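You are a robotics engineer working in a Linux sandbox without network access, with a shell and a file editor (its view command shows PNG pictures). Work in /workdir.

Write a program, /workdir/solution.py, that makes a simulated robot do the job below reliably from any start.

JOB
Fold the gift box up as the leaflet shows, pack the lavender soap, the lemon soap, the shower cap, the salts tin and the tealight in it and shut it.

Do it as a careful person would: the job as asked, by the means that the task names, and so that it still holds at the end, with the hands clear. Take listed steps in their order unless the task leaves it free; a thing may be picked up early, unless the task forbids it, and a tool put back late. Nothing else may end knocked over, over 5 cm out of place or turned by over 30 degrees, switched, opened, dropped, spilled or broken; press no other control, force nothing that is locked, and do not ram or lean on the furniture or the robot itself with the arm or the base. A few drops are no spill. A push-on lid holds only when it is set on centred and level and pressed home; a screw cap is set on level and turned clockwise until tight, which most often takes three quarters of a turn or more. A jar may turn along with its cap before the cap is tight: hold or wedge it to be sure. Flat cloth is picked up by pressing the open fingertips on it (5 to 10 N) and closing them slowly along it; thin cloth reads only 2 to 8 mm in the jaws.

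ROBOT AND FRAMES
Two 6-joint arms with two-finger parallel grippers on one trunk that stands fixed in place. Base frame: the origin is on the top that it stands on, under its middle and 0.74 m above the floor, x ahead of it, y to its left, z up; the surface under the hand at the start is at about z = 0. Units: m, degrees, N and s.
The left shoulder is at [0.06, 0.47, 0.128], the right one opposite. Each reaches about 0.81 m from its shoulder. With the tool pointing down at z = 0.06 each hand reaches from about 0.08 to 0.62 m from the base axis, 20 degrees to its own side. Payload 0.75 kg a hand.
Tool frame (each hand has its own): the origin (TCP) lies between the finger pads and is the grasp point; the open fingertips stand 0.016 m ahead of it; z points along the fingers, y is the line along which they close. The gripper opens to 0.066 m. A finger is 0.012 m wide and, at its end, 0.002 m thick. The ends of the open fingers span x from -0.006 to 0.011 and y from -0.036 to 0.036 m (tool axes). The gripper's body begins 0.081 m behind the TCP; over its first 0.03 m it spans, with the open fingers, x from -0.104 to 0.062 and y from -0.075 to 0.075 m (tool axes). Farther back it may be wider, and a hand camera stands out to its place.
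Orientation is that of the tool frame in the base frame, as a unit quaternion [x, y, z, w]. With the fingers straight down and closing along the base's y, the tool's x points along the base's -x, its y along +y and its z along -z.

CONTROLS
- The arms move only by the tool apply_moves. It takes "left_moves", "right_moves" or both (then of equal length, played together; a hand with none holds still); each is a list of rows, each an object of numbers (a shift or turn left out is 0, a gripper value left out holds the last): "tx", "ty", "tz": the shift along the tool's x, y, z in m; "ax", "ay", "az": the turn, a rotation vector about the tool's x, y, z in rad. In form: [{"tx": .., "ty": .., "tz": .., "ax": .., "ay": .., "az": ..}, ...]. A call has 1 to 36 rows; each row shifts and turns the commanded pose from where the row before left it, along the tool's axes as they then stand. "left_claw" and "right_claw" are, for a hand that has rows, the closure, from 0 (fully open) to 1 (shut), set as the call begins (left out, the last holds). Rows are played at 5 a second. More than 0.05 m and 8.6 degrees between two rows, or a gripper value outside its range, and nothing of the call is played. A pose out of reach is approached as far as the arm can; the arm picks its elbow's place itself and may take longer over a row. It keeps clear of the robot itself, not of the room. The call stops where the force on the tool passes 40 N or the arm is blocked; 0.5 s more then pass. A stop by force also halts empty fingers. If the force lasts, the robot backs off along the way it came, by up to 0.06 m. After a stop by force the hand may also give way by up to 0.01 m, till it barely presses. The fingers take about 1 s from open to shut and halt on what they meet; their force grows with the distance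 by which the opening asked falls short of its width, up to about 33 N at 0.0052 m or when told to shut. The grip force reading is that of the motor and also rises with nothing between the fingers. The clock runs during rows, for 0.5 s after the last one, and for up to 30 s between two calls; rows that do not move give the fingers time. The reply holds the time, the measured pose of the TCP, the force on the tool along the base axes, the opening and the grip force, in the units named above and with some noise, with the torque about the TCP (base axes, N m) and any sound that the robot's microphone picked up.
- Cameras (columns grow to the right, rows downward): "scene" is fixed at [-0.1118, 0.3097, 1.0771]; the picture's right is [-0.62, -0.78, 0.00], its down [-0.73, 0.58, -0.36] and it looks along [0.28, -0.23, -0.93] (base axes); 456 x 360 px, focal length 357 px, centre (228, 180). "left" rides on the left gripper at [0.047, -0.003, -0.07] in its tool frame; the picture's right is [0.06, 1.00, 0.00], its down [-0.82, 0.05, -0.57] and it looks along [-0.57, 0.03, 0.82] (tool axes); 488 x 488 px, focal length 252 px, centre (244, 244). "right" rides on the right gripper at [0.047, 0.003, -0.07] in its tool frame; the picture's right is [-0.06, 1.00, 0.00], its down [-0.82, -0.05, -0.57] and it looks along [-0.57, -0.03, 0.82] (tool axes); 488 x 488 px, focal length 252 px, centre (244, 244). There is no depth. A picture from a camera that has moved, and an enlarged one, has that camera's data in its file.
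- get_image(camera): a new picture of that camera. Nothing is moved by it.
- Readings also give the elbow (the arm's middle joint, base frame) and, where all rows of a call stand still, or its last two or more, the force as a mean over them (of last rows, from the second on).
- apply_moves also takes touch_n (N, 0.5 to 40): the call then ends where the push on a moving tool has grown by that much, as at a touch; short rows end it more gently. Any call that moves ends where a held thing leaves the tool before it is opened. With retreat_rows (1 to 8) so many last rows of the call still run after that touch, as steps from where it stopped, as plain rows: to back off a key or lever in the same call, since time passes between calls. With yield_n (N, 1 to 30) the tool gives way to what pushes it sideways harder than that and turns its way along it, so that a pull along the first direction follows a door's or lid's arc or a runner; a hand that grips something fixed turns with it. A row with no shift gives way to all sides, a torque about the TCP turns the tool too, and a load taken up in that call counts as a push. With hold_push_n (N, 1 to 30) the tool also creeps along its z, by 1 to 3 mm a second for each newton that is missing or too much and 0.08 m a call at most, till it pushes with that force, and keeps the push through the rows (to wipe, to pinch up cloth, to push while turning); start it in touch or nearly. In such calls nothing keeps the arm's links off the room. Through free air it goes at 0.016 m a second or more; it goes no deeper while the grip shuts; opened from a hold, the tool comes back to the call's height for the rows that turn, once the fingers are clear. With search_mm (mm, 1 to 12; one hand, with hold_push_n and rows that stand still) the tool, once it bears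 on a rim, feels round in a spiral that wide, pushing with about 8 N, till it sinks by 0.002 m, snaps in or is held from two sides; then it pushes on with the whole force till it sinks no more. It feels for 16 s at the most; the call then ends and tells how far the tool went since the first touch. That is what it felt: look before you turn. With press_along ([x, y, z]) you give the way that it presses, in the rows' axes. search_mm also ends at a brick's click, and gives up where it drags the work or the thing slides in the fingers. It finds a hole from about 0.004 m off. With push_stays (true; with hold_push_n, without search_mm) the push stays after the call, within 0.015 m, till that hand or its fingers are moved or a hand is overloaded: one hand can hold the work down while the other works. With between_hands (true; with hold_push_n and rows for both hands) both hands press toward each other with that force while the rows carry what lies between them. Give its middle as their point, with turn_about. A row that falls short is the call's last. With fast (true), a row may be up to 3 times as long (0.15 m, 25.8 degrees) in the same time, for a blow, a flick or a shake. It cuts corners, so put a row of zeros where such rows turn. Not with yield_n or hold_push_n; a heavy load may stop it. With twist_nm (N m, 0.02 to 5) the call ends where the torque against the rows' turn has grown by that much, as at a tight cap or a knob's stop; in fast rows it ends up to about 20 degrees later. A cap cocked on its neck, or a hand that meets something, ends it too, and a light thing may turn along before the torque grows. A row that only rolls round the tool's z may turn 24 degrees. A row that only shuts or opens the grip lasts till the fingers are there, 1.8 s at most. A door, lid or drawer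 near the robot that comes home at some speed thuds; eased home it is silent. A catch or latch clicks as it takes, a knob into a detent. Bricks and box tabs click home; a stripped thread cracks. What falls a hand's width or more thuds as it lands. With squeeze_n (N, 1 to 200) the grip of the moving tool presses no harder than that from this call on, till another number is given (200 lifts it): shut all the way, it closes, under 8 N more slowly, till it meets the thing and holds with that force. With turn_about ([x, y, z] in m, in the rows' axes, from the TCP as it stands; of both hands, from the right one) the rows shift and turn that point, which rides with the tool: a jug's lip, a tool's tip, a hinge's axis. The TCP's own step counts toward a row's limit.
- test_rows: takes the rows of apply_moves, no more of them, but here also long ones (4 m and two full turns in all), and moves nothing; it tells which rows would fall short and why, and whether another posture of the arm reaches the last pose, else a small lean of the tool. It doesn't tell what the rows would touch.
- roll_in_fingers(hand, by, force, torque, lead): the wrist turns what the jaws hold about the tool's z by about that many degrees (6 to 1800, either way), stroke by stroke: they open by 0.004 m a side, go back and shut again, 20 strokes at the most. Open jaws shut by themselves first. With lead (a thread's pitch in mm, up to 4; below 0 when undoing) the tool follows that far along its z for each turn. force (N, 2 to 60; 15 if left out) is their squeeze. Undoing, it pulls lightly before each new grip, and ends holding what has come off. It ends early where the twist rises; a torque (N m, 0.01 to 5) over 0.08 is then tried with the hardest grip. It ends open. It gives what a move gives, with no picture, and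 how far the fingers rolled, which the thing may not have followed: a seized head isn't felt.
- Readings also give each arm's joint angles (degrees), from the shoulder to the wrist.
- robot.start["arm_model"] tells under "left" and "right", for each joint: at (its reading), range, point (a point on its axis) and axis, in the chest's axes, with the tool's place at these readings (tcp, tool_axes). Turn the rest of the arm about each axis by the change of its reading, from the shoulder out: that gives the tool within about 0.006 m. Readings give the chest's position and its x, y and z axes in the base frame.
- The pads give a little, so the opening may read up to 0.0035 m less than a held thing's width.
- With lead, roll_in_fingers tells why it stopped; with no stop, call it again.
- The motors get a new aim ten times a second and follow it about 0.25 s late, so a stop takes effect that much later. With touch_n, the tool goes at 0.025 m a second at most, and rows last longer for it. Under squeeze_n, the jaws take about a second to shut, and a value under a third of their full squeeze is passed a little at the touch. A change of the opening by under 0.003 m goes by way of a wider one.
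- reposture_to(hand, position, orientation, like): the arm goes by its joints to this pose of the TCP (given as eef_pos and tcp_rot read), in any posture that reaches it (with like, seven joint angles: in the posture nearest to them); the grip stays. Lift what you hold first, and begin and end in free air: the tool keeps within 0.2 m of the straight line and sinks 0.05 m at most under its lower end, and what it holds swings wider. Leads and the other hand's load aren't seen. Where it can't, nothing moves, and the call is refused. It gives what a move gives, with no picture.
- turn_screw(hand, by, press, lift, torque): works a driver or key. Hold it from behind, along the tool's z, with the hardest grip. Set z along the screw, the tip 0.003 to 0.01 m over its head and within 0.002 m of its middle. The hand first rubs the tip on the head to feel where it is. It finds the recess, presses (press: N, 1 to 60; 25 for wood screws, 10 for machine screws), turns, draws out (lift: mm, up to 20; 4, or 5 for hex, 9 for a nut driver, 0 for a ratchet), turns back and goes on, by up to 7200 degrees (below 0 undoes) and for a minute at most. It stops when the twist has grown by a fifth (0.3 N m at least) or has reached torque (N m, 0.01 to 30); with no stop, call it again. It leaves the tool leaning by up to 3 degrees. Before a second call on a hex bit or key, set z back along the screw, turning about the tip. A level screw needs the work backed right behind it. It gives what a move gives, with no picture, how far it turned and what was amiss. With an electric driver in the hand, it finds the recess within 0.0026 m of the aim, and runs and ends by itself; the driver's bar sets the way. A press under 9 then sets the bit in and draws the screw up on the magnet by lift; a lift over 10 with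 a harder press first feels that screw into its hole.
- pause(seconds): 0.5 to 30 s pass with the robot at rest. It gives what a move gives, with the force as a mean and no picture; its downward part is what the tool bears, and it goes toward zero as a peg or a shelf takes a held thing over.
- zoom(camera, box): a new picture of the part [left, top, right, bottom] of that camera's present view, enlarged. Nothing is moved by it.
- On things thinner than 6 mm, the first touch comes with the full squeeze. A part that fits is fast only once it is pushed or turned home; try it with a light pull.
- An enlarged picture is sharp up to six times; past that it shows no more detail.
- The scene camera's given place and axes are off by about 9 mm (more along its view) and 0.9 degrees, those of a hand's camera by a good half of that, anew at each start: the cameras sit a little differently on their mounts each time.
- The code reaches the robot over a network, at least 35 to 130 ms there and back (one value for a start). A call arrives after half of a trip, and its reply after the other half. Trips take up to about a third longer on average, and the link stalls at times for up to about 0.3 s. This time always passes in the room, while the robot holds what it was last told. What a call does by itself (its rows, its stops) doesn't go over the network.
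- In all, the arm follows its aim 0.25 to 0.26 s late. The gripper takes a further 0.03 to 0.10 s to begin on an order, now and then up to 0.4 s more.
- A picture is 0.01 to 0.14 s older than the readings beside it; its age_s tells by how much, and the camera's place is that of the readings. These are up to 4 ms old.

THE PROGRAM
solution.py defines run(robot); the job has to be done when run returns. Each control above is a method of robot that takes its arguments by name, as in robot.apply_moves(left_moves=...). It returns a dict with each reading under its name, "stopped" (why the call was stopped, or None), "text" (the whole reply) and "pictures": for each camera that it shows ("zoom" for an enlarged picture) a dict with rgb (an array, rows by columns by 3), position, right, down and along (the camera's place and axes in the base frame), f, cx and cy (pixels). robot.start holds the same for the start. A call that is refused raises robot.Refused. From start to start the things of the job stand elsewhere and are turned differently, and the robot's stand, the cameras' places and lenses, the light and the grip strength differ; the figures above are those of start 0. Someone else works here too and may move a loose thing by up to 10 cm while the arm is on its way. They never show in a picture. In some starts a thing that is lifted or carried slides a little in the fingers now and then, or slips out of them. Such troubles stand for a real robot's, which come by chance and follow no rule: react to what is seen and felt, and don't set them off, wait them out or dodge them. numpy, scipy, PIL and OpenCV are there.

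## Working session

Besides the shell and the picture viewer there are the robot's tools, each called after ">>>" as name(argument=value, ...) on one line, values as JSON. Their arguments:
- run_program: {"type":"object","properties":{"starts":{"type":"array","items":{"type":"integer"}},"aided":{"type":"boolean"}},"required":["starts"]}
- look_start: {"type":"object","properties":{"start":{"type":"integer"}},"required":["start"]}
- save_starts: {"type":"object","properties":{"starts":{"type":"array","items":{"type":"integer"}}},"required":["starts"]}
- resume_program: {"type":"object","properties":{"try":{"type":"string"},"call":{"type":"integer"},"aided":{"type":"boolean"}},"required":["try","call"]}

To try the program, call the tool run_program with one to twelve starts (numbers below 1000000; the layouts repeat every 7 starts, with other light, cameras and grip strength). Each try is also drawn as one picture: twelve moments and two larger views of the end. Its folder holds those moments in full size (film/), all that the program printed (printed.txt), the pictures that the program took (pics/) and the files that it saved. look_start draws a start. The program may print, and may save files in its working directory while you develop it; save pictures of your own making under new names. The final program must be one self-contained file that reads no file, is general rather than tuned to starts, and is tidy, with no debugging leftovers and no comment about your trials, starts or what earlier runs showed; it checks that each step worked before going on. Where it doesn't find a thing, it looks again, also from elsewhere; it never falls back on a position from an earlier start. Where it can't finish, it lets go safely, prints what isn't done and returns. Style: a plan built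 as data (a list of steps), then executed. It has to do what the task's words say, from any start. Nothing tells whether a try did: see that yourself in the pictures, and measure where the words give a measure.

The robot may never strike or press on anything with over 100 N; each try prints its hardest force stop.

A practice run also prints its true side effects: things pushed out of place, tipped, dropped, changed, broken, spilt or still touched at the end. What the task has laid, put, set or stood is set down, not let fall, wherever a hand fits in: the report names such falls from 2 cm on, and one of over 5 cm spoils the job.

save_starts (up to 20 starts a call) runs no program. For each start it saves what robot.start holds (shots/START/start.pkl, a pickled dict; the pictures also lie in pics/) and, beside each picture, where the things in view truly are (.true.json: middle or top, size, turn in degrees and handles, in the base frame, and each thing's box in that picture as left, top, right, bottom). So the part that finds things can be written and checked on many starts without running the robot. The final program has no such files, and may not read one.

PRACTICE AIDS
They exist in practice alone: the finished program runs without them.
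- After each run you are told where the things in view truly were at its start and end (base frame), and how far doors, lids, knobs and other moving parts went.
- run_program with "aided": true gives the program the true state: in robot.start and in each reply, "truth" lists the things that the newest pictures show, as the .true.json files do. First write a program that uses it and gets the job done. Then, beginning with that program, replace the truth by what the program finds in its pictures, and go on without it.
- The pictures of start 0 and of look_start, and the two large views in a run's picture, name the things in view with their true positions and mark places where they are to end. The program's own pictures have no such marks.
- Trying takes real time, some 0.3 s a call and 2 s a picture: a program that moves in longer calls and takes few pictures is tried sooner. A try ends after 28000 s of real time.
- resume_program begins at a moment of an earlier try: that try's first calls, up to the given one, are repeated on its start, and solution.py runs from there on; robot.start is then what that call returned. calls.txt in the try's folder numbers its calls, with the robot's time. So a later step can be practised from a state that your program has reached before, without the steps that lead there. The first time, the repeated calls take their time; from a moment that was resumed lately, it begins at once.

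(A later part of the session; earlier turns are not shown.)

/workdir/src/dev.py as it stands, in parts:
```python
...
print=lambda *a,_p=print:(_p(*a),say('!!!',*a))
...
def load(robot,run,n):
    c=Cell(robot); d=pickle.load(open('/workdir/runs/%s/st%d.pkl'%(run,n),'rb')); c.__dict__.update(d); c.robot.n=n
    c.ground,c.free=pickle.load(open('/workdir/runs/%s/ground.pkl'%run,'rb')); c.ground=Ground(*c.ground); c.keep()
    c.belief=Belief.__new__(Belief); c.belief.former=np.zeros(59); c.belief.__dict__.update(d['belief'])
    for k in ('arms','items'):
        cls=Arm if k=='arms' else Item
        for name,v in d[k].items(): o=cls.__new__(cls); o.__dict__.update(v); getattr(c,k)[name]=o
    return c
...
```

```bash
cd /workdir && cat src/ops.py src/card.py src/dev.py
```

```text
# ---------------------------------------------------------------- folding
class Team:
    """One hand works on the card while the other pins it; poses and forces are given in the box frame."""

    def __init__(self, cell, hand, work, hold):
        self.cell, self.hand, self.holder, self.work, self.hold = cell, hand, OTHER[hand], work, hold

    def engage(self, width):
        cell, box = self.cell, self.cell.box
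        cell.bring({self.hand: (box @ raised(self.work.keys[0], 0.035), width),
                    self.holder: (box @ raised(self.hold.keys[0], 0.035), 0)})
        cell.confirm(self.hand, box)

    def pin(self):
        self.cell.press({self.holder: self.cell.box @ self.hold.keys[0]})

    def lead(self, path, push=NONE, brace=None, claw=None, **limits):
        cell, R = self.cell, self.cell.box[:3, :3]
        paths, pushes = {self.hand: [cell.box @ T for T in path]}, {self.hand: R @ push}
        if brace is not None:
            paths[self.holder], pushes[self.holder] = [cell.arms[self.holder].aim], R @ brace - (14 + 1.5 * np.linalg.norm(brace)) * Z
        cell.play(paths, pushes, None if claw is None else {self.hand: claw}, **limits)

    def guide(self, path, push=NONE, work=None):
        """Lead the helping hand, and with it the working one if that has a path too."""
        paths = {hand: [self.cell.box @ T for T in way] for hand, way in ((self.holder, path), (self.hand, work)) if way}
        self.cell.play(paths, {self.holder: self.cell.box[:3, :3] @ push})

    def place(self):
        return np.linalg.inv(self.cell.box) @ self.cell.arms[self.hand].pose

    def insist(self, goal, push=NONE):
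        """Hold a pose against the card's resistance: what the soft arm falls short is added to its aim."""
        more = NONE
        for _ in range(2):
            short = (goal - self.place())[:3, 3]
            if np.linalg.norm(short) > 0.0025:
                more = unit(more + short) * min(np.linalg.norm(more + short), 0.012)
                self.lead([pose(more) @ goal] * 2, push)

    @contextlib.contextmanager
    def pinching(self, force):
        self.cell.jaws(self.hand, 0, squeeze_n=force)
        try:
            yield
        finally:
            self.cell.jaws(self.hand, NARROW)

    def look(self, **expected):
        self.cell.expect(**expected)
        self.cell.look(self.hand)

    def look_on(self, **expected):
        """Look with the helping hand, whose fingers open for that."""
        self.cell.expect(**expected)
        self.cell.jaws(self.holder, OPEN, 4)
        self.cell.look(self.holder)
        self.cell.jaws(self.holder, 0, 4)


def steps(step, *stops):
    """Values on the way through some stops, without the first, at most a step apart."""
    return [value for a, b in zip(stops, stops[1:])
            for value in np.linspace(a, b, int(np.abs(np.subtract(b, a)).sum() / step) + 2)[1:]]


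def meet_edge(team, lever, force, tilt):
    """Set the outer fingertip on the table, and let it glide up to a flap's cut edge."""
    rim = functools.partial(lever.rim, 0, tilt=tilt)
    team.lead([rim(0.007, height) for height in (0.014, 0.008, 0.004, 0.0015, 0)], -3 * Z)
    away = (team.place()[:3, 3] - rim()[:3, 3]) @ lever.out
    team.lead([rim(share * away) for share in (1, 1, 0.75, 0.5, 0.25, 0)], -7 * lever.out - 4 * Z, 4 * lever.out)
    team.lead([rim()], -force * lever.out - 2 * Z)


def nudge(team, lever, force, tilt):
    """Lift a flat flap a little by friction on its cut edge; its crease then keeps it just off the table."""
    arm, rim = team.cell.arms[team.hand], functools.partial(lever.rim, 0, tilt=tilt)
    meet_edge(team, lever, force, tilt)
    low = arm.pose[2, 3]
    for height in (0.003, 0.004, 0.005, 0.0065):
        team.lead([rim(0, height)], -force * lever.out)
        if arm.pose[2, 3] - low > 0.002:
            break
    team.lead([rim(0, height)], -0.4 * force * lever.out)
    team.lead([rim(more, height) for more in (0.004, 0.011)])


def scuff(team, lever, hinges, top=40):
    """Open a flat flap so far that it stays open by enough for a fingertip to fit under it."""
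    cell = team.cell
    for force, tilt in ((7, 5), (8, 7.5), (6, 6)):
        nudge(team, lever, force, tilt)
        meet_edge(team, lever, 10, tilt)
        team.lead([lever.rim(a, tilt=12) for a in top * vec(0.12, 0.3, 0.5, 0.75, 1, 1, 1, 1, 1)], -9 * lever.out)
        team.look(**{name: (top / len(hinges), 20) for name in hinges})
        lifted = sum(cell.angles[name] for name in hinges) > 22
        team.lead([lever.rim(top, 0.012, tilt=12), lever.rim(25, 0.014)], brace=NONE)
        if lifted:
            return
    raise Trouble("the flap does not come up")


def bite(team, lever):
    """Get the outer fingertip under a flap that stands a little open."""
    team.lead([lever.rim(0, more, height) for more, height in ((0.011, 0.008), (0.007, 0.002), (0.002, 0.001), (-0.004, 0.001))],
              -3 * lever.out, NONE, OPEN)


def fold_flap(team, fold):
    """Fold a flap over far enough that it springs back to where it is wanted."""
    cell, lever, name, top = team.cell, team.work.lever, fold.name, fold.top
    team.pin()
    if cell.angles[name] < 45:
        if cell.angles[name] < 6:
            scuff(team, lever, [name])
        bite(team, lever)
        team.lead([lever.face(a, OPEN) for a in (13, 26, 39, 52, 65)], -3 * lever.out)
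    else:
        team.lead([lever.face(a, OPEN) for a in (30, 42, 54, 65)], -2 * lever.out, NONE)
    team.lead([lever.face(65, width) for width in np.linspace(OPEN, NARROW, 4)[1:]], -2 * lever.out, claw=NARROW)
    team.lead([lever.face(a) for a in np.linspace(65, top, 9)[1:]], -2 * lever.out)
    cell.wait(fold.dwell)
    back = min(fold.rest[name][0] - 3, 80)
    team.lead([lever.face(a) for a in np.linspace(top, back, 6)[1:]] + [raised(lever.face(back - 10), 0.035)])
    team.look(**{name: (np.mean(fold.rest[name]), 15)}, **{ear: (-20, 15) for ear in HINGES if PANELS[ear][0] == name})


def tuck_ear(team, fold):
    """Take an ear by its upper edge and turn it in far enough that it springs back to square."""
    cell, roll, name = team.cell, team.work.roll, fold.name
    start, side = cell.angles[name], cell.angles["side" + name[-1]]
    grip, taken, top = ear_pose(name, start, roll, side), max(start, EAR_START), fold.top if start < 90 else 70
    team.pin()
    team.lead(blend(team.place(), raised(grip, 0.035)) + [raised(grip, height) for height in (0.024, 0.012, 0)]
              + [ear_pose(name, a, roll, side) for a in steps(10, start, taken)])
    with team.pinching(200):
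        if cell.arms[team.hand].width < 0.001:
            raise Trouble("the ear is not in the fingers")
        team.lead([ear_pose(name, a, roll) for a in steps(8, taken, top)])
        cell.wait(fold.dwell)
        team.lead([ear_pose(name, a, roll) for a in steps(8, top, 88)])
    team.lead([raised(ear_pose(name, 88, roll), height) for height in (0.02, 0.04)])
    team.look(**{name: (87, 12)})


def stand_front(team, fold):
    """Stand the front wall up, with the fingerpad for a ramp, and break the first crease of the wall top."""
    cell, edge, wall = team.cell, team.work.lever, team.work.wall
    team.pin()
    if cell.angles["front"] < 25:
        scuff(team, edge, ["inner", "top"], 36)
        team.lead(wall.through(OPEN, (124, 10, 15), (120, 3, 25), (113, 1.5, 25), (106, 1.5, 25)), -1.5 * wall.out)
        team.lead(wall.through(OPEN, (103, 15, 25), (97, 28, 25), (88, 42, 25), (74, 55, 25)), -2 * wall.out)
    else:
        team.lead(wall.through(OPEN, (125, 90, 25), (118, 65, 25), (100, 48, 25), (86, 48, 25), (74, 55, 25)))
    team.lead(wall.through(OPEN, (55, 64, 24), (36, 72, 21), (18, 77, 18), (1, 78, 15)), -wall.out)
    path, push = wall.through(OPEN, (-7, 77, 15), (-14, 74, 15), (-20, 68, 15), (-23, 60, 15), (-24, 53, 15)), -3 * wall.out - 2 * Z
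    team.lead(path, push, 3 * wall.out)
    team.insist(path[-1], push)
    cell.wait(fold.dwell)
    team.lead(wall.through(OPEN, (-20, 68, 15), (0, 80, 15), (30, 85, 15), (60, 105, 15), (95, 108, 20)), brace=NONE)
    team.look(front=(50, 15), top=(48, 6), inner=(8, 8))


def roll_front(team, fold):
    """With one finger outside the front wall, lead the inner wall over with the other, and pinch its tabs home."""
    cell, wall = team.cell, team.work.wall
    team.pin()
    team.lead(wall.through(0.056, (115, 75, 32), (112, 50, 32), (100, 40, 32)))
    team.lead(wall.through(0.056, (85, 39, 32), (70, 38, 32), (56, 37, 32), (43, 35, 32)), brace=NONE)
    team.lead(wall.through(0.056, (32, 34, 32), (21, 33, 32), (11, 33, 32), (2, 33, 32)))
    team.lead(wall.through(0.046, (2, 37, 28), (2, 40, 25)), claw=0.046)
    team.lead(wall.through(0.04, (2, 41, 20), (2, 41, 12), (2, 41, 5)), claw=0.04)
    team.lead(wall.through(0.035, (2, 34, 0)), claw=0.035)
    team.lead(wall.through(0.03, (2, 26, 0), (2, 18, 0), (2, 8, 0)), claw=0.03)
    team.lead(wall.through(0.018, (2, 8, 0)), claw=0.018)
    clicks = cell.clicks
    team.lead(wall.through(0, *[(-2, 8, 0)] * 4), claw=0, squeeze_n=200)
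    for _ in range(6):
        if cell.clicks >= clicks + 2:
            break
        team.lead(wall.through(0, *[(-2, 8, tilt) for tilt in (4, 8, 4, 0, -4, -8, -4, 0) * 2]))
    team.lead(wall.through(0, *[(-2, 9, 0)] * 3), claw=NARROW)
    team.lead(wall.through(0, (-2, 30, 0), (-2, 55, 0), (-2, 80, 0)))
    if cell.clicks > clicks:
        team.look(front=(89, 3), top=(81, 3), inner=(99, 3))
    else:
        team.look(front=(60, 18), top=(48, 6), inner=(70, 25))


def crease_back(team, fold):
    """Lift the lid by a wing, so that it is the back wall's crease that bends, and let it down again."""
    cell, way = team.cell, team.work.way
    start = cell.angles["back"], cell.angles["lid"]
    team.pin()
    team.lead([raised(wing_pose(way, *start), height) for height in (0.035, 0.024, 0.012, 0)])
    with team.pinching(20):
        team.lead([wing_pose(way, *pair) for pair in steps(6.5, start, (fold.top, 0))], brace=NONE)
        cell.wait(fold.dwell)
        team.lead([wing_pose(way, back, 0) for back in steps(7, fold.top, 25)])
    team.lead([pose(vec(0, -0.2, 1) * height) @ wing_pose(way, 25, 0) for height in (0.02, 0.04, 0.06)])
    team.look(back=(20, 10), lid=(start[1] / 2, 3 + abs(start[1])))


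def raise_lid(team, fold):
    """Swing back wall and lid over to set their creases; the other hand holds the box down, then keeps it from sliding."""
    cell, way, guard = team.cell, team.work.way, team.hold.way
    start, lid = (cell.angles["back"], cell.angles["lid"]), np.clip(cell.angles["lid"], 0, 15)

    def swing(*pairs):
        return [lid_pose(way, *pair) for pair in steps(7, *pairs)]
    approach = (0.048, 0.02), (0.044, 0), (0.04, -0.018), (0.02, -0.018), (0.004, -0.016), (0, -0.008), (0, 0)
    team.pin()
    team.lead([pose((0, *shift)) @ lid_pose(way, *start) for shift in approach], brace=NONE)
    team.lead(swing(start, (90, lid), (90, 15)))
    team.guide([pose((0, -0.025, 0.055)) @ team.hold.keys[0], raised(stop_pose(guard, 0.012), 0.035)])
    team.look_on(back=(85, 10), lid=(20, 10))
    if cell.angles["back"] < 65:
        raise Trouble("the back wall has not come up")
    team.guide([raised(stop_pose(guard, 0.012), 0.018), stop_pose(guard, 0.012), stop_pose(guard)])
    team.lead(swing((90, 15), (90, fold.top)))
    cell.wait(fold.dwell)
    team.lead(swing((90, fold.top), (36, 22)) + [pose((0, 0.02, 0.01)) @ lid_pose(way, 36, 22)])
    team.guide([stop_pose(guard, 0.012), raised(stop_pose(guard, 0.012), 0.035)])
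    team.look_on(back=(46, 10), lid=(33, 10))


def tuck_lid(team, fold):
    """One hand brings the lid down and backs the box, while the other bends the flap in past the front wall."""
    cell, way, guard = team.cell, team.work.way, team.hold.way
    start = cell.angles["back"], cell.angles["lid"]
    team.guide([raised(stop_pose(guard, 0.012), 0.018), stop_pose(guard, 0.012), stop_pose(guard)])
    team.lead([pose(shift * Y) @ hook_pose(way, *start) for shift in (0.03, 0.015, 0)]
              + [hook_pose(way, *pair) for pair in steps(9, start, (90, 65))])
    team.guide([stop_pose(guard, 0.035), raised(stop_pose(guard, 0.045), 0.045), raised(stop_pose(guard, 0.04), 0.1)])
    team.look_on(back=(89, 3), lid=(65, 6))
    lid, flap = cell.angles["lid"], cell.angles["flap"]

    def following(*pairs):
        team.guide([flap_pose(guard, *pair) for pair in pairs], 2 * Y, [hook_pose(way, 90, a + 65 - lid) for a, _ in pairs])
    team.guide([flap_pose(guard, lid, flap, off) for off in (0.02, 0.01, 0.004, 0)])
    following(*steps(8, (lid, flap), (lid + 2, fold.top)))
    following(*steps(3, (lid + 2, fold.top), (80, fold.top)))
    home = press_pose(guard, on_lid(guard, 90, 90, 0.15))
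    team.guide([pose((0, -0.012, 0.01)) @ flap_pose(guard, 80, fold.top), pose((0, -0.035, 0.05)) @ home, raised(home, 0.05)])
    team.guide([raised(home, height) for height in (0.035, 0.025, 0.015, 0.007, 0)], -4 * Z, [hook_pose(way, 90, a) for a in (80, 82, 84, 86, 87)])
    team.lead([pose(vec(0, 0.6, 1) * height) @ hook_pose(way, 90, 87) for height in (0.01, 0.03, 0.06)])
    cell.wait(fold.dwell)
    team.guide([pose(vec(0, -0.8, 1) * height) @ home for height in (0.004, 0.02, 0.05, 0.09)])
    team.look_on(back=(88, 10), lid=(88, 10), flap=(87, 3))


# ---------------------------------------------------------------- the blank
# Box frame: origin under the middle of the floor panel, +y toward the lid, z up.
CARD = 0.003
HX, HY, WALL = 0.1015, 0.0915, 0.053
EAR_Y, TOP_Y, INNER_Y, LID_Y, FLAP_Y, WING_X = 0.0885, 0.1445, 0.151, 0.145, 0.3175, 0.0975


def make_panels():
    """name: (parent, point on the crease, crease axis, outline); folding up turns about the axis."""
    def both(half):
        return [(x, y) for x, y in half] + [(-x, y) for x, y in half[::-1]]
    panels = {
        "floor": (None, None, None, both([(HX, -HY), (HX, HY)])),
        "front": ("floor", (0, -HY), (-1, 0), both([(0.1028, -TOP_Y), (0.1028, -HY)])),
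        "top": ("front", (0, -TOP_Y), (-1, 0), both([(0.0988, -INNER_Y), (0.0988, -TOP_Y)])),
        "inner": ("top", (0, -INNER_Y), (-1, 0), both([(0.097, -0.2025), (0.0988, -INNER_Y)])),
        "back": ("floor", (0, HY), (1, 0), both([(HX, HY), (HX, LID_Y)])),
        "lid": ("back", (0, LID_Y), (1, 0), both([(WING_X, LID_Y), (WING_X, FLAP_Y)])),
        "flap": ("lid", (0, FLAP_Y), (1, 0), both([(0.0917, FLAP_Y), (0.0802, 0.3615)])),
    }
    for s, tag in ((1, "+"), (-1, "-")):
        def put(points, t=1):
            return [(s * x, t * y) for x, y in points][::s * t]
        panels["side" + tag] = ("floor", (s * HX, 0), (0, -s),
                                put([(HX, -EAR_Y), (0.1544, -EAR_Y), (0.1544, EAR_Y), (HX, EAR_Y)]))
        ear = [(0.1043, EAR_Y), (0.1524, EAR_Y), (0.1524, 0.1283), (0.1428, 0.1483), (0.1043, 0.1483)]
        panels["front ear" + tag] = ("side" + tag, (0, -EAR_Y), (-1, 0), put(ear, -1))
        panels["back ear" + tag] = ("side" + tag, (0, EAR_Y), (1, 0), put(ear))
        panels["wing" + tag] = ("lid", (s * WING_X, 0), (0, -s),
                                put([(WING_X, 0.1515), (0.110, 0.1555), (0.1215, 0.166), (0.132, 0.181),
                                     (0.1419, 0.200), (0.1419, 0.2925), (WING_X, 0.309)]))
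    return panels


PANELS = make_panels()
NAMES = list(PANELS)
HINGES = NAMES[1:]
TABS = [[(s * 0.039, -0.2025), (s * 0.040, -0.2055), (s * 0.072, -0.2055), (s * 0.073, -0.2025)][::s] for s in (1, -1)]
PLATES = [(name, PANELS[name][3]) for name in NAMES] + [("inner", tab) for tab in TABS]


def frames(angles):
    """For each panel the pose that takes its flat coordinates into the box frame."""
    out = {"floor": np.eye(4)}
    for name, (parent, point, axis, _) in PANELS.items():
        if parent:
            R, pivot = expm(np.radians(angles.get(name, 0.0)) * vec(*axis, 0)), vec(*point, CARD / 2)
            out[name] = out[parent] @ pose(pivot - R @ pivot, R)
    return out


def sides(outline):
    """Both ends and the outward normal of each side of an outline that runs anticlockwise."""
    ends = zip(np.array(outline), np.roll(outline, -1, 0))
    return [(a, b, unit(vec(b[1] - a[1], a[0] - b[0]))) for a, b in ends]


def inside(outline, xy):
    return np.all([(xy - a) @ normal < 0 for a, _, normal in sides(outline)], 0)


def along_sides(outline, gap):
    """Evenly spread points on an outline, each with the direction of its side."""
    counts = [round(np.linalg.norm(b - a) / gap) for a, b, _ in sides(outline)]
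    return [(*(a + (b - a) * (k + 0.5) / n), *unit(b - a)) for (a, b, _), n in zip(sides(outline), counts) for k in range(n)]


def make_cover(outline, gap=0.02):
    """Points that cover a panel."""
    grid = np.mgrid[-0.16:0.16:gap, -0.21:0.37:gap].reshape(2, -1).T
    xy = np.r_[np.array(along_sides(outline, 0.015))[:, :2], grid[inside(outline, grid)], outline]
    return np.c_[xy, np.full(len(xy), CARD / 2)]


COVER = {name: make_cover(PANELS[name][3]) for name in NAMES}


def card_points(angles, names=NAMES):
    places = frames(angles)
    return np.concatenate([apply(places[name], COVER[name]) for name in names])


def thinned(points, step=0.02):
    """Of the points in each cell of a grid, the one farthest from the box's long axis."""
    points = points[np.argsort(-np.abs(points[:, 0]) - 0.3 * np.abs(points[:, 1]))]
    cells = np.rint(points / step + (0, 0, 0.1)).astype(int) @ (1, 100, 10000)
    return points[np.unique(cells, return_index=True)[1]]


import pickle, time, json, os, traceback
np.set_printoptions(precision=4,suppress=True,linewidth=160)
def say(*a):
    with open('log.txt','a') as f: f.write(' '.join(map(str,a))+'\n')
print=lambda *a,_p=print:(_p(*a),say('!!!',*a))
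def r1(v,k=1000,d=1): return ' '.join('%g'%x for x in np.round(np.asarray(v)*k,d)+0)
class Counter:
    def __init__(s,robot,n=0): s.r=robot; s.n=n; s.start=robot.start; s.Refused=robot.Refused; s.truth={}; s.pics=0; s.fresh={}
    def __getattr__(s,k):
        def f(**kw):
            out=getattr(s.r,k)(**kw); s.n+=1
            if k=='get_image':
                s.fresh={x['name']:x for x in out.get('truth') or []}; s.truth.update(s.fresh)
                pickle.dump((kw['camera'],out['pictures'][kw['camera']],s.fresh),open('pic%d.pkl'%s.n,'wb'))
            return out
        return f
def hinge_truth(T):
    seen={}
    for k,x in T.items():
        if k.startswith('gift box ') and 'now' in x:
            k=k[9:].replace('lid ','').replace('wall top','top').replace(' wall','')
            seen[k[6:]+'+' if k.startswith('right') else k[5:]+'-' if k.startswith('left') else k]=x['now']
    return seen
Base=Cell
def load(robot,run,n):
    c=Cell(robot); d=pickle.load(open('/workdir/runs/%s/st%d.pkl'%(run,n),'rb')); c.__dict__.update(d); c.robot.n=n
    c.ground,c.free=pickle.load(open('/workdir/runs/%s/ground.pkl'%run,'rb')); c.ground=Ground(*c.ground); c.keep()
    c.belief=Belief.__new__(Belief); c.belief.former=np.zeros(59); c.belief.__dict__.update(d['belief'])
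    for k in ('arms','items'):
        cls=Arm if k=='arms' else Item
        for name,v in d[k].items(): o=cls.__new__(cls); o.__dict__.update(v); getattr(c,k)[name]=o
    return c
_G=Ground.__init__
def _g(s,table,height): _G(s,table,height); s.maps=(table,height)
Ground.__init__=_g
class Cell(Base):
    def __init__(s,robot): Base.__init__(s,Counter(robot)); s.t0=time.time()
    def keep(s): pickle.dump((s.ground.maps,s.free),open('ground.pkl','wb'))
    def save(s,tag=''):
        d=dict(arms={h:a.__dict__ for h,a in s.arms.items()},items={h:a.__dict__ for h,a in s.items.items()},belief=s.belief.__dict__,box=s.box,angles=s.angles,clicks=s.clicks)
        pickle.dump(d,open('st%d.pkl'%s.robot.n,'wb'))
    def survey(s):
        Base.survey(s); s.keep(); s.save(); say('SURVEY',s.robot.n,'cpu%.0f'%time.process_time(),s.boxerr(),*[s.itemerr(i) for i in s.items.values()])
    def boxerr(s):
        t=s.robot.fresh.get('gift box'); out='box %s %.0f'%(r1(s.box[:2,3],d=0),yaw_of(s.box))
        if t: out+=' e(%s %.1f)'%(r1(s.box[:2,3]-t['centre'][:2],d=0),(yaw_of(s.box)-t['yaw']+180)%360-180)+(' TILT %s'%t['tilt'] if t.get('tilt',0)>1.5 else '')
        return out
    def itemerr(s,i):
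        t=s.robot.truth.get(i.name)
        if i.pose is None or not t: return i.name[:3]+('?' if i.pose is None else '')
        return '%s(%s %.0f)'%(i.name[:3],r1(i.pose[:3,3]+i.size[2]/2*Z-t['centre'],d=0),0 if i.round else (yaw_of(i.pose)-t['yaw']+90)%180-90)
    def play(s,paths,push=None,*a,**k):
        q0={h:s.arms[h].q for h in paths}
        try: Base.play(s,paths,push,*a,**k)
        finally:
            for h in paths:
                A=s.arms[h]; T=A.pose; B=s.box[:3,:3].T
                say(' ',s.robot.n,h[0],'t%.0f'%s.reply['t'],'at',r1(apply(np.linalg.inv(s.box),apply(T,TIP*Z)),d=0),'err',r1(B@(T-paths[h][-1])[:3,3]),'F',r1(B@A.force,1,0),'w%.1f'%(A.width*1000),s.reply['stopped'] or '','CLICK'*s.reply['text'].count('click'),'THUD'*s.reply['text'].count('thud'),s.reply['text'][s.reply['text'].find('out of reach')-40:][:200] if 'out of reach' in s.reply['text'] else '')
                if not A.push.any() and not s.reply['stopped']:
                    with open('track.txt','a') as f: f.write(json.dumps([h,s.robot.n,A.q.tolist(),A.goal.tolist(),ik(h,A.command).tolist(),A.bias.tolist(),q0[h].tolist(),ik(h,paths[h][max(-2,-len(paths[h]))]).tolist(),A.offset.tolist(),len(paths[h]),float(T[2,3])])+'\n')
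            s.save()
    def wait(s,t): Base.wait(s,t); s.save()
    def look(s,cam,seek=False):
        old=dict(s.angles); t=time.process_time(); n=s.robot.n; s.save(); v=Base.look(s,cam,seek); T=hinge_truth(s.robot.fresh)
        say(' *',s.robot.n,cam,'x%d'%(s.robot.n-n),'%.2f'%LAST[0],s.boxerr(),*['%s=%.0f~%.0f(%s)'%(k,a,s.doubt(k),T.get(k,'')) for k,a in s.angles.items() if abs(a-old.get(k,0))>3 or abs(a-T.get(k,a))>5],'%.0fs'%(time.process_time()-t))
        s.save(); return v
    def sees(s,item,view,spread):
        ok=Base.sees(s,item,view,spread); say(' * sees',ok,'%.2f'%LAST[1],s.itemerr(item)); return ok
    def search(s,item):
        say('SEARCH',item.name,s.itemerr(item)); Base.search(s,item); say('  found %.2f'%LAST[1],s.itemerr(item))
    def peek(s,name): say('PEEK',name); Base.peek(s,name)
    def slid(s,box): say('SLIDE to',r1(box[:2,3],d=0),round(yaw_of(box))); Base.slid(s,box)
LAST=[0,0]
def _wrap(owner,name,after):
    f=owner[name] if isinstance(owner,dict) else getattr(owner,name)
    def g(*a,**k):
        out=f(*a,**k); after(out,*a); return out
    owner.__setitem__(name,g) if isinstance(owner,dict) else setattr(owner,name,g)
_wrap(Belief,'after',lambda o,*a:LAST.__setitem__(0,o[2]/(o[3]+5)))
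_wrap(globals(),'fit_item',lambda o,*a:LAST.__setitem__(1,o[1]))
_wrap(globals(),'seek_item',lambda o,*a:LAST.__setitem__(1,o[1]))
_wrap(globals(),'stage',lambda o,c,j:say('PART',o[0].name,o[0].action.__name__,c.robot.n,'t%.0f'%c.reply['t'],'real%.0f'%(time.time()-c.t0),getattr(o[1],'hand',''),c.boxerr()))
_wrap(globals(),'choose_grasp',lambda o,c,i,*a:say('GRASP',i.name,o[0],'to',r1(o[3][:2,3],d=0)))
_pull=pull
def pull(c,i): say('PULL',i.name,r1(i.pose[:2,3],d=0)); _pull(c,i); say('  pulled',r1(i.pose[:2,3],d=0))
_wrap(Fold,'check',lambda o,f,c,u:say('RESULT',f.name,'%.1f~%.1f'%(c.angles[f.name],c.doubt(f.name)),hinge_truth(c.robot.truth).get(f.name),*['%s=%.0f(%s)'%(k,c.angles[k],hinge_truth(c.robot.truth).get(k)) for k in f.hinges if k!=f.name],'OK' if f.done(c) else 'NOT DONE'))
_perform=perform
def perform(c,step): say('STEP',step.title,c.robot.n); c.save(); _perform(c,step)
_run=run
def run(robot):
    try: _run(robot)
    except Exception as e: say(traceback.format_exc()); print('CRASH',repr(e))
def resume(robot,run,n,first,last=99):
    c=load(robot,run,n)
    try:
        for step in PLAN[first:last]: perform(c,step)
    except Exception as e: say(traceback.format_exc()); print('CRASH',repr(e))
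```

```bash
cd /workdir && grep -n -v -e '^  [0-9]' runs/083_start2/log.txt | cut -c1-190 | head -130
```

```text
11:SURVEY 21 cpu23 box 76 249 148 e(0 3 0.8) sho(4 3 0 -0) lav(3 1 0 -0) lem(3 3 0 1) sal(1 3 0 0) tea(3 1 0 0)
12:STEP fold both sides up 21
13: * 22 scene x1 0.92 box 76 249 148 e(0 3 0.8) 0s
14:GRASP tealight right to 190 -230
16: * sees True 1.00 tea(4 -1 0 0)
21: * 30 right x2 0.92 box 76 248 148 e(0 2 0.9) 1s
22: * sees False 0.39 tea(2 2 2 0)
27: * sees True 1.00 tea(2 2 0 0)
30: * 38 right x1 0.90 box 77 248 148 e(1 2 0.8) 0s
35:SLIDE to 107 189 149
40: * 43 right x1 0.90 box 102 194 151 e(3 2 0.6) 0s
43: * 46 right x1 0.95 box 99 194 151 e(0 2 1.0) 0s
44:PART side- fold_flap 46 t131 real174 right box 99 194 151 e(0 2 1.0)
59: * 59 right x1 0.94 box 98 193 151 e(-1 0 0.3) 1s
68: * 67 right x1 0.95 box 96 192 151 e(-2 -1 0.4) side-=83~0(83.8) front ear-=-1~2(-0.6) back ear-=179~0(-0.6) 2s
69:RESULT side- 83.4~0.5 83.8 OK
70: * 68 scene x1 0.87 box 99 195 151 e(1 2 0.4) back ear-=179~3(-0.6) 0s
74: * 72 left x1 0.96 box 100 196 151 e(2 2 0.4) back ear-=179~3(-0.6) 0s
75:PART side+ fold_flap 72 t191 real258 left box 100 196 151 e(2 2 0.4)
90: * 85 left x1 0.90 box 100 196 151 e(1 2 0.5) back ear-=179~3(-0.6) 1s
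98:!!! fold both sides up: stopped in row 5 (right hand): the force on the tool passed its limit at 40 N (the readings are from after the stop); the commanded pose is now the measured one
101:PEEK side+
104: * 96 left x2 0.88 box 132 197 159 e(0 2 0.2) side+=21~1(20.8) 7s
105:RESULT side+ 20.9~1.0 20.8 NOT DONE
106: * 97 scene x1 0.89 box 132 197 159 e(0 2 0.3) 0s
107:GRASP lemon soap right to 270 -250
109: * sees True 0.99 lem(3 2 0 0)
114: * 105 right x2 0.89 box 132 197 159 e(0 2 0.3) 1s
115: * sees True 1.00 lem(3 3 -1 -0)
120: * sees True 1.00 lem(3 4 0 -0)
121:GRASP salts tin right to 350 -210
123: * sees True 1.00 sal(2 2 0 0)
128: * 118 right x2 0.88 box 132 197 159 e(0 2 0.3) 1s
129: * sees True 1.00 sal(1 5 1 0)
134: * sees True 0.98 sal(3 5 0 0)
137: * 126 left x1 0.88 box 133 198 159 e(1 3 0.4) back ear-=180~3(-0.6) 0s
138:PART side+ fold_flap 126 t295 real408 left box 133 198 159 e(1 3 0.4)
147: * 135 left x1 0.93 box 146 196 163 e(1 3 0.6) side+=81~0(81.4) back ear+=0~1(-0.7) back ear-=180~3(-0.6) 4s
148:PEEK side+
152: * 139 left x1 0.92 box 145 194 163 e(3 3 0.5) front ear+=-6~1(-5.5) 2s
153:RESULT side+ 80.6~0.4 81.3 NOT DONE
154: * 140 scene x1 0.89 box 143 193 163 e(1 2 0.8) 0s
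157: * 143 left x1 0.95 box 143 194 163 e(1 3 0.8) back ear-=180~3(-0.6) 0s
158:PART side+ fold_flap 143 t354 real486 left box 143 194 163 e(1 3 0.8)
166: * 151 left x1 0.95 box 144 195 163 e(2 2 0.7) back ear+=-25~1(-24.8) back ear-=180~3(-0.6) 2s
167:RESULT side+ 92.3~0.3 93.1 OK
168:STEP turn the four ears in 151
169: * 152 scene x1 0.92 box 144 195 163 e(2 2 1.0) back ear-=180~3(-0.6) 1s
173: * 156 left x1 0.92 box 142 194 163 e(1 4 0.8) back ear-=181~1(-0.6) 1s
174:PART front ear- tuck_ear 156 t391 real546 left box 142 194 163 e(1 4 0.8)
183: * 166 left x1 0.91 box 142 192 163 e(1 2 0.7) back ear-=181~1(-0.6) 1s
184:RESULT front ear- 87.4~0.5 87.0 OK
185: * 167 scene x1 0.96 box 142 192 163 e(1 2 1.0) back ear-=181~3(-0.6) 1s
189: * 171 left x1 0.77 box 143 192 163 e(2 2 0.9) back ear-=181~1(-0.6) 0s
190:PART back ear- tuck_ear 171 t424 real606 left box 143 192 163 e(2 2 0.9)
196:left hand out of reach, approached as far as the arm can: row 5 (row 5: joint 6 at its end (1 is at the shoulder); short by 0.006 m and 5.0 degrees)
197:right_eef_pos: [0.055
199:!!! turn the four ears in: a pose was out of reach
202:PEEK back ear-
205: * 182 left x1 0.95 box 134 193 166 e(3 0 0.2) back ear-=180~1(-0.6) 1s
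206:RESULT back ear- 179.7~0.6 -0.6 NOT DONE
207: * 183 scene x1 0.87 box 132 194 166 e(1 1 0.2) back ear-=180~3(-0.6) 2s
210:right hand out of reach, approached as far as the arm can: row 22 (row 22: the arm would meet the other arm; short by 0.018 m and 2.0 degrees)
211:right joints allow a turn ab
213: * 187 left x1 0.73 box 133 195 166 e(2 2 0.3) back ear-=180~1(-0.5) 0s
214:PART back ear- tuck_ear 187 t470 real684 left box 133 195 166 e(2 2 0.3)
220:left hand out of reach, approached as far as the arm can: row 5 (row 5: joint 6 at its end (1 is at the shoulder); short by 0.01 m and 8.0 degrees)
221:right_eef_pos: [0.0433
223:!!! turn the four ears in: a pose was out of reach
226:PEEK back ear-
229: * 198 left x1 0.94 box 127 195 168 e(3 0 0.3) back ear-=178~1(-0.5) 1s
230:RESULT back ear- 178.4~0.5 -0.5 NOT DONE
231: * 199 scene x1 0.87 box 125 196 168 e(1 1 0.1) back ear-=178~3(-0.5) 1s
232:PULL lavender soap 72 -319
234: * sees True 0.97 lav(6 0 0 1)
241: * sees True 0.96 lav(6 0 0 1)
242:  pulled 112 -261
243:GRASP lavender soap right to 410 -410
245: * sees True 0.97 lav(6 0 0 1)
250: * 216 right x2 0.87 box 126 196 168 e(2 1 0.1) back ear-=181~1(-0.5) 2s
251: * sees True 0.99 lav(3 5 -1 1)
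256: * sees True 0.95 lav(4 6 0 1)
257:GRASP lemon soap right to 430 -270
259: * sees True 1.00 lem(3 3 0 0)
264: * 229 right x2 0.87 box 126 196 168 e(2 1 0.1) back ear-=181~1(-0.5) 2s
265: * sees True 1.00 lem(3 5 0 0)
270: * sees True 1.00 lem(3 5 0 1)
271:GRASP tealight right to 450 -190
273: * sees True 1.00 tea(3 2 0 0)
278: * 242 right x2 0.87 box 126 196 168 e(2 1 1.0) back ear-=181~1(-0.5) 2s
279: * sees False 0.24 tea(2 4 3 0)
284: * sees True 1.00 tea(3 5 0 0)
287: * 251 left x2 0.96 box 126 196 168 e(2 1 0.9) front ear+=-20~15(-8.0) 1s
292:SLIDE to 188 50 172
297: * 258 left x2 0.80 box 172 60 177 e(4 0 0.2) back ear-=181~1(-0.5) 2s
300: * 262 right x1 0.79 box 173 61 178 e(5 1 0.8) front ear+=-20~15(-6.8) back ear-=180~1(-0.5) 0s
301:PART back ear- tuck_ear 262 t651 real1014 right box 173 61 178 e(5 1 0.8)
308:!!! turn the four ears in: stopped in row 11 (right hand): the arm was blocked; the commanded pose is now the measured one
311:PEEK back ear-
314: * 274 left x2 0.95 box 134 -7 -159 e(4 1 0.4) side+=141~0(140.9) front ear+=-15~1() back ear-=180~1(-0.5) 11s
315:RESULT back ear- 180.3~0.9 -0.5 NOT DONE
316: * 275 scene x1 0.97 box 134 -7 -159 e(4 1 0.4) back ear-=180~3(-0.5) 0s
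317:GRASP salts tin right to 510 -230
319: * sees True 0.88 sal(5 4 0 0)
320:GRASP salts tin right to 510 -230
322: * sees True 0.99 sal(4 3 0 0)
327: * 285 right x2 0.97 box 134 -7 -159 e(4 1 0.3) back ear-=180~3(-0.4) 1s
328: * sees True 0.98 sal(3 5 1 0)
333: * sees True 0.98 sal(4 5 0 0)
336: * 293 left x1 0.75 box 134 -6 -159 e(4 2 0.4) 0s
341:SLIDE to 188 25 172
346: * 299 left x2 0.88 box 157 26 -177 e(2 1 0.7) side+=139~0(90.4) back ear-=180~3(-0.4) 2s
349: * 302 right x1 0.82 box 157 28 -177 e(2 3 0.6) side+=140~0(90.4) back ear-=181~1(-0.4) 1s
350:PART back ear- tuck_ear 302 t746 real1176 right box 157 28 -177 e(2 3 0.6)
357:!!! turn the four ears in: stopped in row 10 (right hand): the arm was blocked; the commanded pose is now the measured one
360:PEEK back ear-
363: * 314 right x2 0.91 box 134 -15 -164 e(4 2 0.1) back ear-=180~1(-0.4) 6s
364:RESULT back ear- 179.6~0.6 -0.4 NOT DONE
365: * 315 scene x1 0.90 box 134 -16 -164 e(4 1 0.1) back ear-=180~3(-0.4) 0s
368: * 318 left x1 0.81 box 135 -16 -164 e(4 1 0.3) 0s
373:SLIDE to 152 50 -180
378: * 324 left x2 0.83 box 151 42 -176 e(3 2 0.4) side+=138~0(95.4) 2s
381: * 327 right x1 0.80 box 152 43 -176 e(4 2 0.4) side+=138~0(94.3) back ear-=181~1(-0.4) 1s
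382:PART back ear- tuck_ear 327 t815 real1293 right box 152 43 -176 e(4 2 0.4)
389:!!! turn the four ears in: stopped in row 9 (right hand): the arm was blocked; the commanded pose is now the measured one
392:PEEK back ear-
395: * 339 right x2 0.92 box 133 6 -166 e(4 1 0.2) back ear-=180~0(-0.4) 8s
396:RESULT back ear- 180.3~0.5 -0.4 NOT DONE
397: * 340 scene x1 0.90 box 133 6 -166 e(4 1 0.2) back ear-=180~3(-0.4) 0s
400: * 344 left x2 0.85 box 134 6 -166 e(4 1 0.1) side+=138~3(132.1) 1s
```

```bash
cd /workdir && cat > tmp/cup.py <<'E'
import sys,glob,pickle,re,numpy as np
for run in sys.argv[1:]:
    last=None; print(run)
    for f in sorted(glob.glob('/workdir/runs/%s/pic*.pkl'%run),key=lambda f:int(re.findall(r'pic(\d+)',f)[-1])):
        cam,pic,T=pickle.load(open(f,'rb')); c=T.get('socket cup'); n=re.findall(r'pic(\d+)',f)[-1]
        if c:
            p=np.r_[c['centre'][:2],c['yaw']/1000]
            if last is None or np.abs(p-last).max()>0.002: print('  ',locals().get('m'),'->',n,cam,c['centre'],c['yaw'])
            last=p; m=n
E
python3 tmp/cup.py 083_start0 083_start2 083_start5 083_start3; cat src/belief.py
```

```text
083_start0
   None -> 2 left [0.32, -0.11, 0.018] -98.0
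   255 -> 287 scene [0.336, -0.152, 0.018] -68.0
083_start2
   510 -> 2 left [0.32, -0.11, 0.018] -98.0
   247 -> 257 left [0.338, -0.167, 0.018] -68.0
   258 -> 273 left [0.366, -0.156, 0.018] -58.0
   279 -> 284 right [0.37, -0.145, 0.018] -60.0
083_start5
   484 -> 3 left [0.32, -0.11, 0.018] -98.0
   189 -> 211 left [0.354, -0.251, 0.018] -34.0
083_start3
   536 -> 11 left [-0.02, 0.11, 0.018] 82.0


# ---------------------------------------------------------------- what is believed, and how surely
BOX, FOLDS = np.arange(3), 3 + np.arange(len(HINGES))
MOUNT = {camera: 17 + 6 * k + np.arange(6) for k, camera in enumerate(("left", "right", "scene"))}
OFFSET = {hand: 35 + 12 * k + np.arange(6) for k, hand in enumerate(SIGN)}
SWAY = {hand: OFFSET[hand] + 6 for hand in SIGN}
SWAYING = vec(0.06, 0.12, 0.12, 0.15, 0.2, 0.2)
FOLD = dict(zip(HINGES, FOLDS))
SURE, LOOSE = 3.8, 7  # degrees of doubt under which a fold is known, and over which it may be anywhere


def twists(points, axes):
    """The twists of turns by one degree about these axes."""
    return np.radians(np.c_[axes, np.cross(points, axes)])


def shifts(directions):
    return np.c_[0 * directions, directions]


def finger_edges(width):
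    """Points on the fingertips' outline as a hand's camera sees it, in the tool frame, and their directions."""
    lines = [((0.0087, 0.0004, 0), -X, (0.002, 0.008, 5)), ((-0.0013, 0.0004, 0), vec(-0.341, 0.09, -1), (0.003, 0.035, 10)),
             ((0.0087, 0.0021, 0), vec(-0.203, -0.431, 1), (-0.003, -0.028, 10))]
    edges = np.array([(vec(0, width / 2, 0.0156) + corner + t * way, way) for corner, way, span in lines for t in np.linspace(*span)])
    return np.r_[edges[:, 0], edges[:, 0] * (1, -1, 1)], np.r_[-edges[:, 1], edges[:, 1] * (1, -1, 1)]


class Outcome(collections.namedtuple("Outcome", "belief score found due")):
    @property
    def good(self):
        return self.found > 0.7 * self.due + 3


class Belief:
    """A Kalman filter over the box's pose, the folds, the cameras' mounts and the errors of the joints."""

    def __init__(self, start):
        self.x, spread = np.zeros(59), np.zeros(59)
        spread[BOX], spread[FOLDS], spread[MOUNT["scene"]] = (0.03, 0.03, 4), 0.1, [0.008, 0.008, 0.014] + [0.9] * 3
        self.mounts, self.last, self.former = {}, {}, np.zeros(59)
        for hand in SIGN:
            spread[MOUNT[hand]], spread[OFFSET[hand]], spread[SWAY[hand]] = [0.004, 0.004, 0.006] + [0.35] * 3, (1.3, 0.7, 0.7, 3, 1.6, 2.5), SWAYING
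            tool = pose(start[hand + "_eef_pos"], Rotation.from_quat(start[hand + "_tcp_rot"]).as_matrix())
            self.mounts[hand], self.last[hand] = np.linalg.inv(tool) @ camera_pose(start["pictures"][hand]), ik(hand, tool)
        self.P = np.diag(spread ** 2)

    def view(self, camera, picture):
        view = View(camera, picture)
        view.given = view.pose
        if camera in SIGN:
            view.q = ik(camera, view.given @ np.linalg.inv(self.mounts[camera]))
        self.aim(view, self.x)
        return view

    def tool(self, view, x):
        return fk(view.camera, view.q + x[OFFSET[view.camera]] + x[SWAY[view.camera]])

    def aim(self, view, x):
        """Put a view's camera where it truly is; returns what moves it, and by which twists."""
        mount, hand = x[MOUNT[view.camera]], view.camera
        place, index, moves = view.given, MOUNT[view.camera], np.zeros((0, 6))
        if hand in SIGN:
            points, axes, tool = chain(hand, view.q + x[OFFSET[hand]] + x[SWAY[hand]])
            place, index = tool @ self.mounts[hand], np.r_[index, OFFSET[hand], SWAY[hand]]
            moves = np.tile(twists(points, axes), (2, 1))
        view.pose = place @ pose(mount[:3], expm(np.radians(mount[3:])))
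        return index, np.r_[shifts(place[:3, :3].T), twists(view.pose[:3, 3], place[:3, :3].T), moves]

    @property
    def doubt(self):
        return np.sqrt(np.diag(self.P))

    def set(self, index, mean, spread):
        """Forget what was believed of some values."""
        self.former[index] = np.where(self.doubt[index] < LOOSE, self.x[index], self.former[index])
        self.P[index], self.P[:, index] = 0, 0
        self.x[index], self.P[index, index] = mean, np.square(spread)

    def blur(self, index, spread):
        self.P[index, index] += np.square(spread)

    def loosen(self, index, spread):
        """Doubt some values by at least this much."""
        self.P[index, index] = np.maximum(self.P[index, index], np.square(spread))

    def move(self, hand, q):
        """The part of the joints' errors that depends on the posture fades as the arm moves on."""
        kept, index = 0.95 * np.exp(-np.linalg.norm(q - self.last[hand]) / 40), SWAY[hand]
        self.x[index] *= kept
        self.P[index] *= kept
        self.P[:, index] *= kept
        self.blur(index, SWAYING * np.sqrt(1 - kept ** 2))
        self.last[hand] = q

    def places(self, x):
        return flat(*x[BOX]) @ np.array(list(frames(dict(zip(HINGES, x[FOLDS]))).values()))

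    def edges(self, view, x, rims):
        """Where pieces of the card's edges lie in a view, their normals, and how each value moves them."""
        places = self.places(x)
        index, moves = self.aim(view, x)
        points, directions = rim_points(places, rims)
        uv, normals = view.normals(points, directions)
        leverage = view.leverage(points, normals)
        pivots, axes = rim_points(places, CREASES)
        J = np.zeros((len(uv), len(x)))
        J[:, BOX] = leverage @ np.r_[shifts(np.array([X, Y])), twists(places[0, :3, 3], Z[None])].T
        J[:, FOLDS] = leverage @ twists(pivots, axes).T * MOVED_BY[rims[:, 0].astype(int)]
        if view.camera not in SIGN:
            J[:, FOLDS] *= self.doubt[FOLDS] > LOOSE
        J[:, index] = -leverage @ moves.T
        return uv, normals, J

    def solve(self, x, J, misses, noise, scale):
        """The values that best fit misses measured at x, with little heed to those beyond scale; and their covariance."""
        known, step = np.linalg.inv(self.P), 0 * x
        for _ in range(4):
            weights = 1 / noise ** 2 / (1 + ((misses - J @ step) / scale) ** 2) ** 2
            information = known + (J.T * weights) @ J
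            step = np.linalg.solve(information, J.T @ (weights * misses) + known @ (self.x - x))
            scale = np.maximum(0.7 * scale, 1.2)
        return x + step, np.linalg.inv(information)

    def settle(self, view, x, P, rounds):
        """Fit the card's edges to a view, beginning at x and seeking as far as P suggests."""
        for k, share in enumerate(rounds):
            if k % 2 == 0:
                self.aim(view, x)
                rims = visible_rims(view, self.places(x))
            uv, normals, J = self.edges(view, x, rims)
            reach = np.clip(share * np.sqrt(((J @ P) * J).sum(1)), 2.5, 40)
            misses, found = find_steps(view.tint, view.teal, view.clear, uv, normals, reach)
            noise = np.hypot(0.4, 0.0004 * np.linalg.norm(J[:, MOUNT[view.camera][:3]], axis=1)) * max(1, found.sum() / 25) ** 0.5
            x, fitted = self.solve(x, J[found], misses[found], noise[found], reach[found])
        return x, fitted

    def sight_fingers(self, views, width):
        """Find a hand camera's place on the gripper from the outline of the open fingertips."""
        view, index = copy.copy(views[0]), MOUNT[views[0].camera]
        light = np.max([v.rgb.max(2) for v in views], 0)
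        points, directions = finger_edges(width)
        x = self.x
        for reach in (30, 20, 10, 5, 3, 3):
            moves = self.aim(view, x)[1][:6]
            tool = self.tool(view, x)
            uv, normals = view.normals(apply(tool, points), directions @ tool[:3, :3].T)
            misses, found = find_steps(-light, ramp(light, 115, 70), 1 + 0 * light, uv, normals, np.full(len(uv), reach))
            J = np.zeros((len(uv), len(x)))
            J[:, index] = -view.leverage(apply(tool, points), normals) @ moves.T
            x, P = self.solve(x, J[found], misses[found], 0.8, reach)
        if found.mean() > 0.7:
            self.x, self.P = x, P
        return found.mean()

    def judge(self, view, x):
        """How well values explain a view: as a score, and for each panel by how many edges fit, and how many should."""
        self.aim(view, x)
        places = self.places(x)
        rims = visible_rims(view, places)
        uv, normals, J = self.edges(view, x, rims)
        reach = 1.5 + 0.0007 * np.linalg.norm(J[:, MOUNT[view.camera][:3]], axis=1)
        found = find_steps(view.tint, view.teal, view.clear, uv, normals, reach)[1]
        pixels = view.pixels(11 if view.camera in SIGN else 7)
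        teal = cast(places, view.pose[:3, 3], view.rays(pixels))[1]
        agreement = (sample(view.clear, pixels) * (2 * sample(view.teal, pixels) - 1)) @ teal
        step, loose = x - self.x, FOLDS[self.doubt[FOLDS] > LOOSE]
        step[loose] = np.minimum(np.abs(step[loose]), self.doubt[loose] * np.sqrt(6 + np.abs(step / self.doubt)[loose]))
        score = 1.4 * found.sum() - 0.4 * len(found) + agreement - step @ np.linalg.solve(self.P, step)
        return score, *(np.bincount(rims[:, 0].astype(int), counted, len(NAMES)) for counted in (found, None))

    def promise(self, view, fold):
        """How well a fold would be known from a view, if all is as it is believed to be."""
        self.aim(view, self.x)
        J = self.edges(view, self.x, visible_rims(view, self.places(self.x)))[2][:, np.r_[BOX, fold]]
        return 1 / np.linalg.inv(0.1 * J.T @ J + np.diag(vec(0.003, 0.003, 1, 20) ** -2))[-1, -1]

    def fit(self, view, chance, seek):
        """The best of several fits to a view; folds in doubt are tried at all angles, one after the other."""
        doubt, narrow = self.doubt, np.ones(len(self.x))
        narrow[FOLDS], narrow[BOX] = 6 / doubt[FOLDS], (0.012, 0.012, 4) / doubt[BOX]
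        P = self.P * np.outer(*[np.minimum(narrow, 1)] * 2)
        loose = np.isin(np.arange(len(doubt)), FOLDS) & (doubt > LOOSE)

        def best(guesses, rounds):
            fits = [(self.settle(view, guess, P, rounds)[0], guess) for guess in guesses]
            return max(fits, key=lambda fit: self.judge(view, fit[0])[0])

        def in_view(x, panel):
            return sample(view.clear, view.project(apply(self.places(x)[panel], COVER[NAMES[panel]]))).any()
        guesses = [self.x, np.where(loose, self.former, self.x)][:1 + loose.any()]
        for x in guesses[:] if seek else []:
            self.aim(view, x)
            box = seek_box([view], dict(zip(HINGES, x[FOLDS])), x[BOX], 2.5 * doubt[BOX] + (0.03, 0.03, 6), chance)
            guesses.append(np.r_[box, x[len(BOX):]])
        x, start = best(guesses + list(chance.multivariate_normal(self.x, P, 2)), (2.2, 1.4, 0.8, 0.4))
        for j in np.flatnonzero(loose):
            self.aim(view, x)
            guesses = np.tile(np.where(loose, x, start if seek else self.x), (21, 1))
            guesses[:, j] = np.linspace(-55, 165, len(guesses))
            x = best([x] + [guess for guess in guesses if in_view(guess, j - FOLDS[0] + 1)], (1.6, 0.7))[0]
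        x, P = self.settle(view, x, P, (1.2, 0.6, 0.3, 0.1, 0))
        return x, P, self.judge(view, x)

    def take(self, view, chance, seek):
        """Take in a view if it fits; returns its score, the number of edges that fit, and of those that should."""
        x, P, (score, found, due) = self.fit(view, chance, seek)
        amiss = FOLDS[(due[1:] > 9) & (found[1:] < 0.3 * due[1:]) & (self.doubt[FOLDS] < LOOSE)]
        if view.camera in SIGN and 0 < len(amiss) < 4:
            trial = copy.deepcopy(self)
            trial.set(amiss, self.x[amiss], 10)
            other = trial.fit(view, chance, seek)
            if other[2][0] > score + 8:
                self.set(amiss, self.x[amiss], 10)
                x, P, (score, found, due) = other
        if found.sum() > 0.5 * due.sum() + 2:
            before, spread, loose = self.x, self.doubt, self.doubt[FOLDS] > LOOSE
            shown = found @ MOVED_BY > np.maximum(5, 0.55 * due @ MOVED_BY)
            self.x, self.P = x, P
            self.set(FOLDS[loose & ~shown], before[FOLDS[loose & ~shown]], spread[FOLDS[loose & ~shown]])
            if view.camera not in SIGN:
                self.loosen(FOLDS[loose], LOOSE + 1)
        return score, found.sum(), due.sum()

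    def after(self, views, chance, seek=False):
        """The belief after these views, with its score and the numbers of edges that fit and that should."""
        new, total = copy.deepcopy(self), np.zeros(3)
        for view in views:
            if view.camera in SIGN:
                new.move(view.camera, view.q)
            total += new.take(view, chance, seek)
        return Outcome(new, *total)


CREASES = np.array([(NAMES.index(name), *PANELS[name][1], CARD / 2, *PANELS[name][2], 0) for name in HINGES])
```

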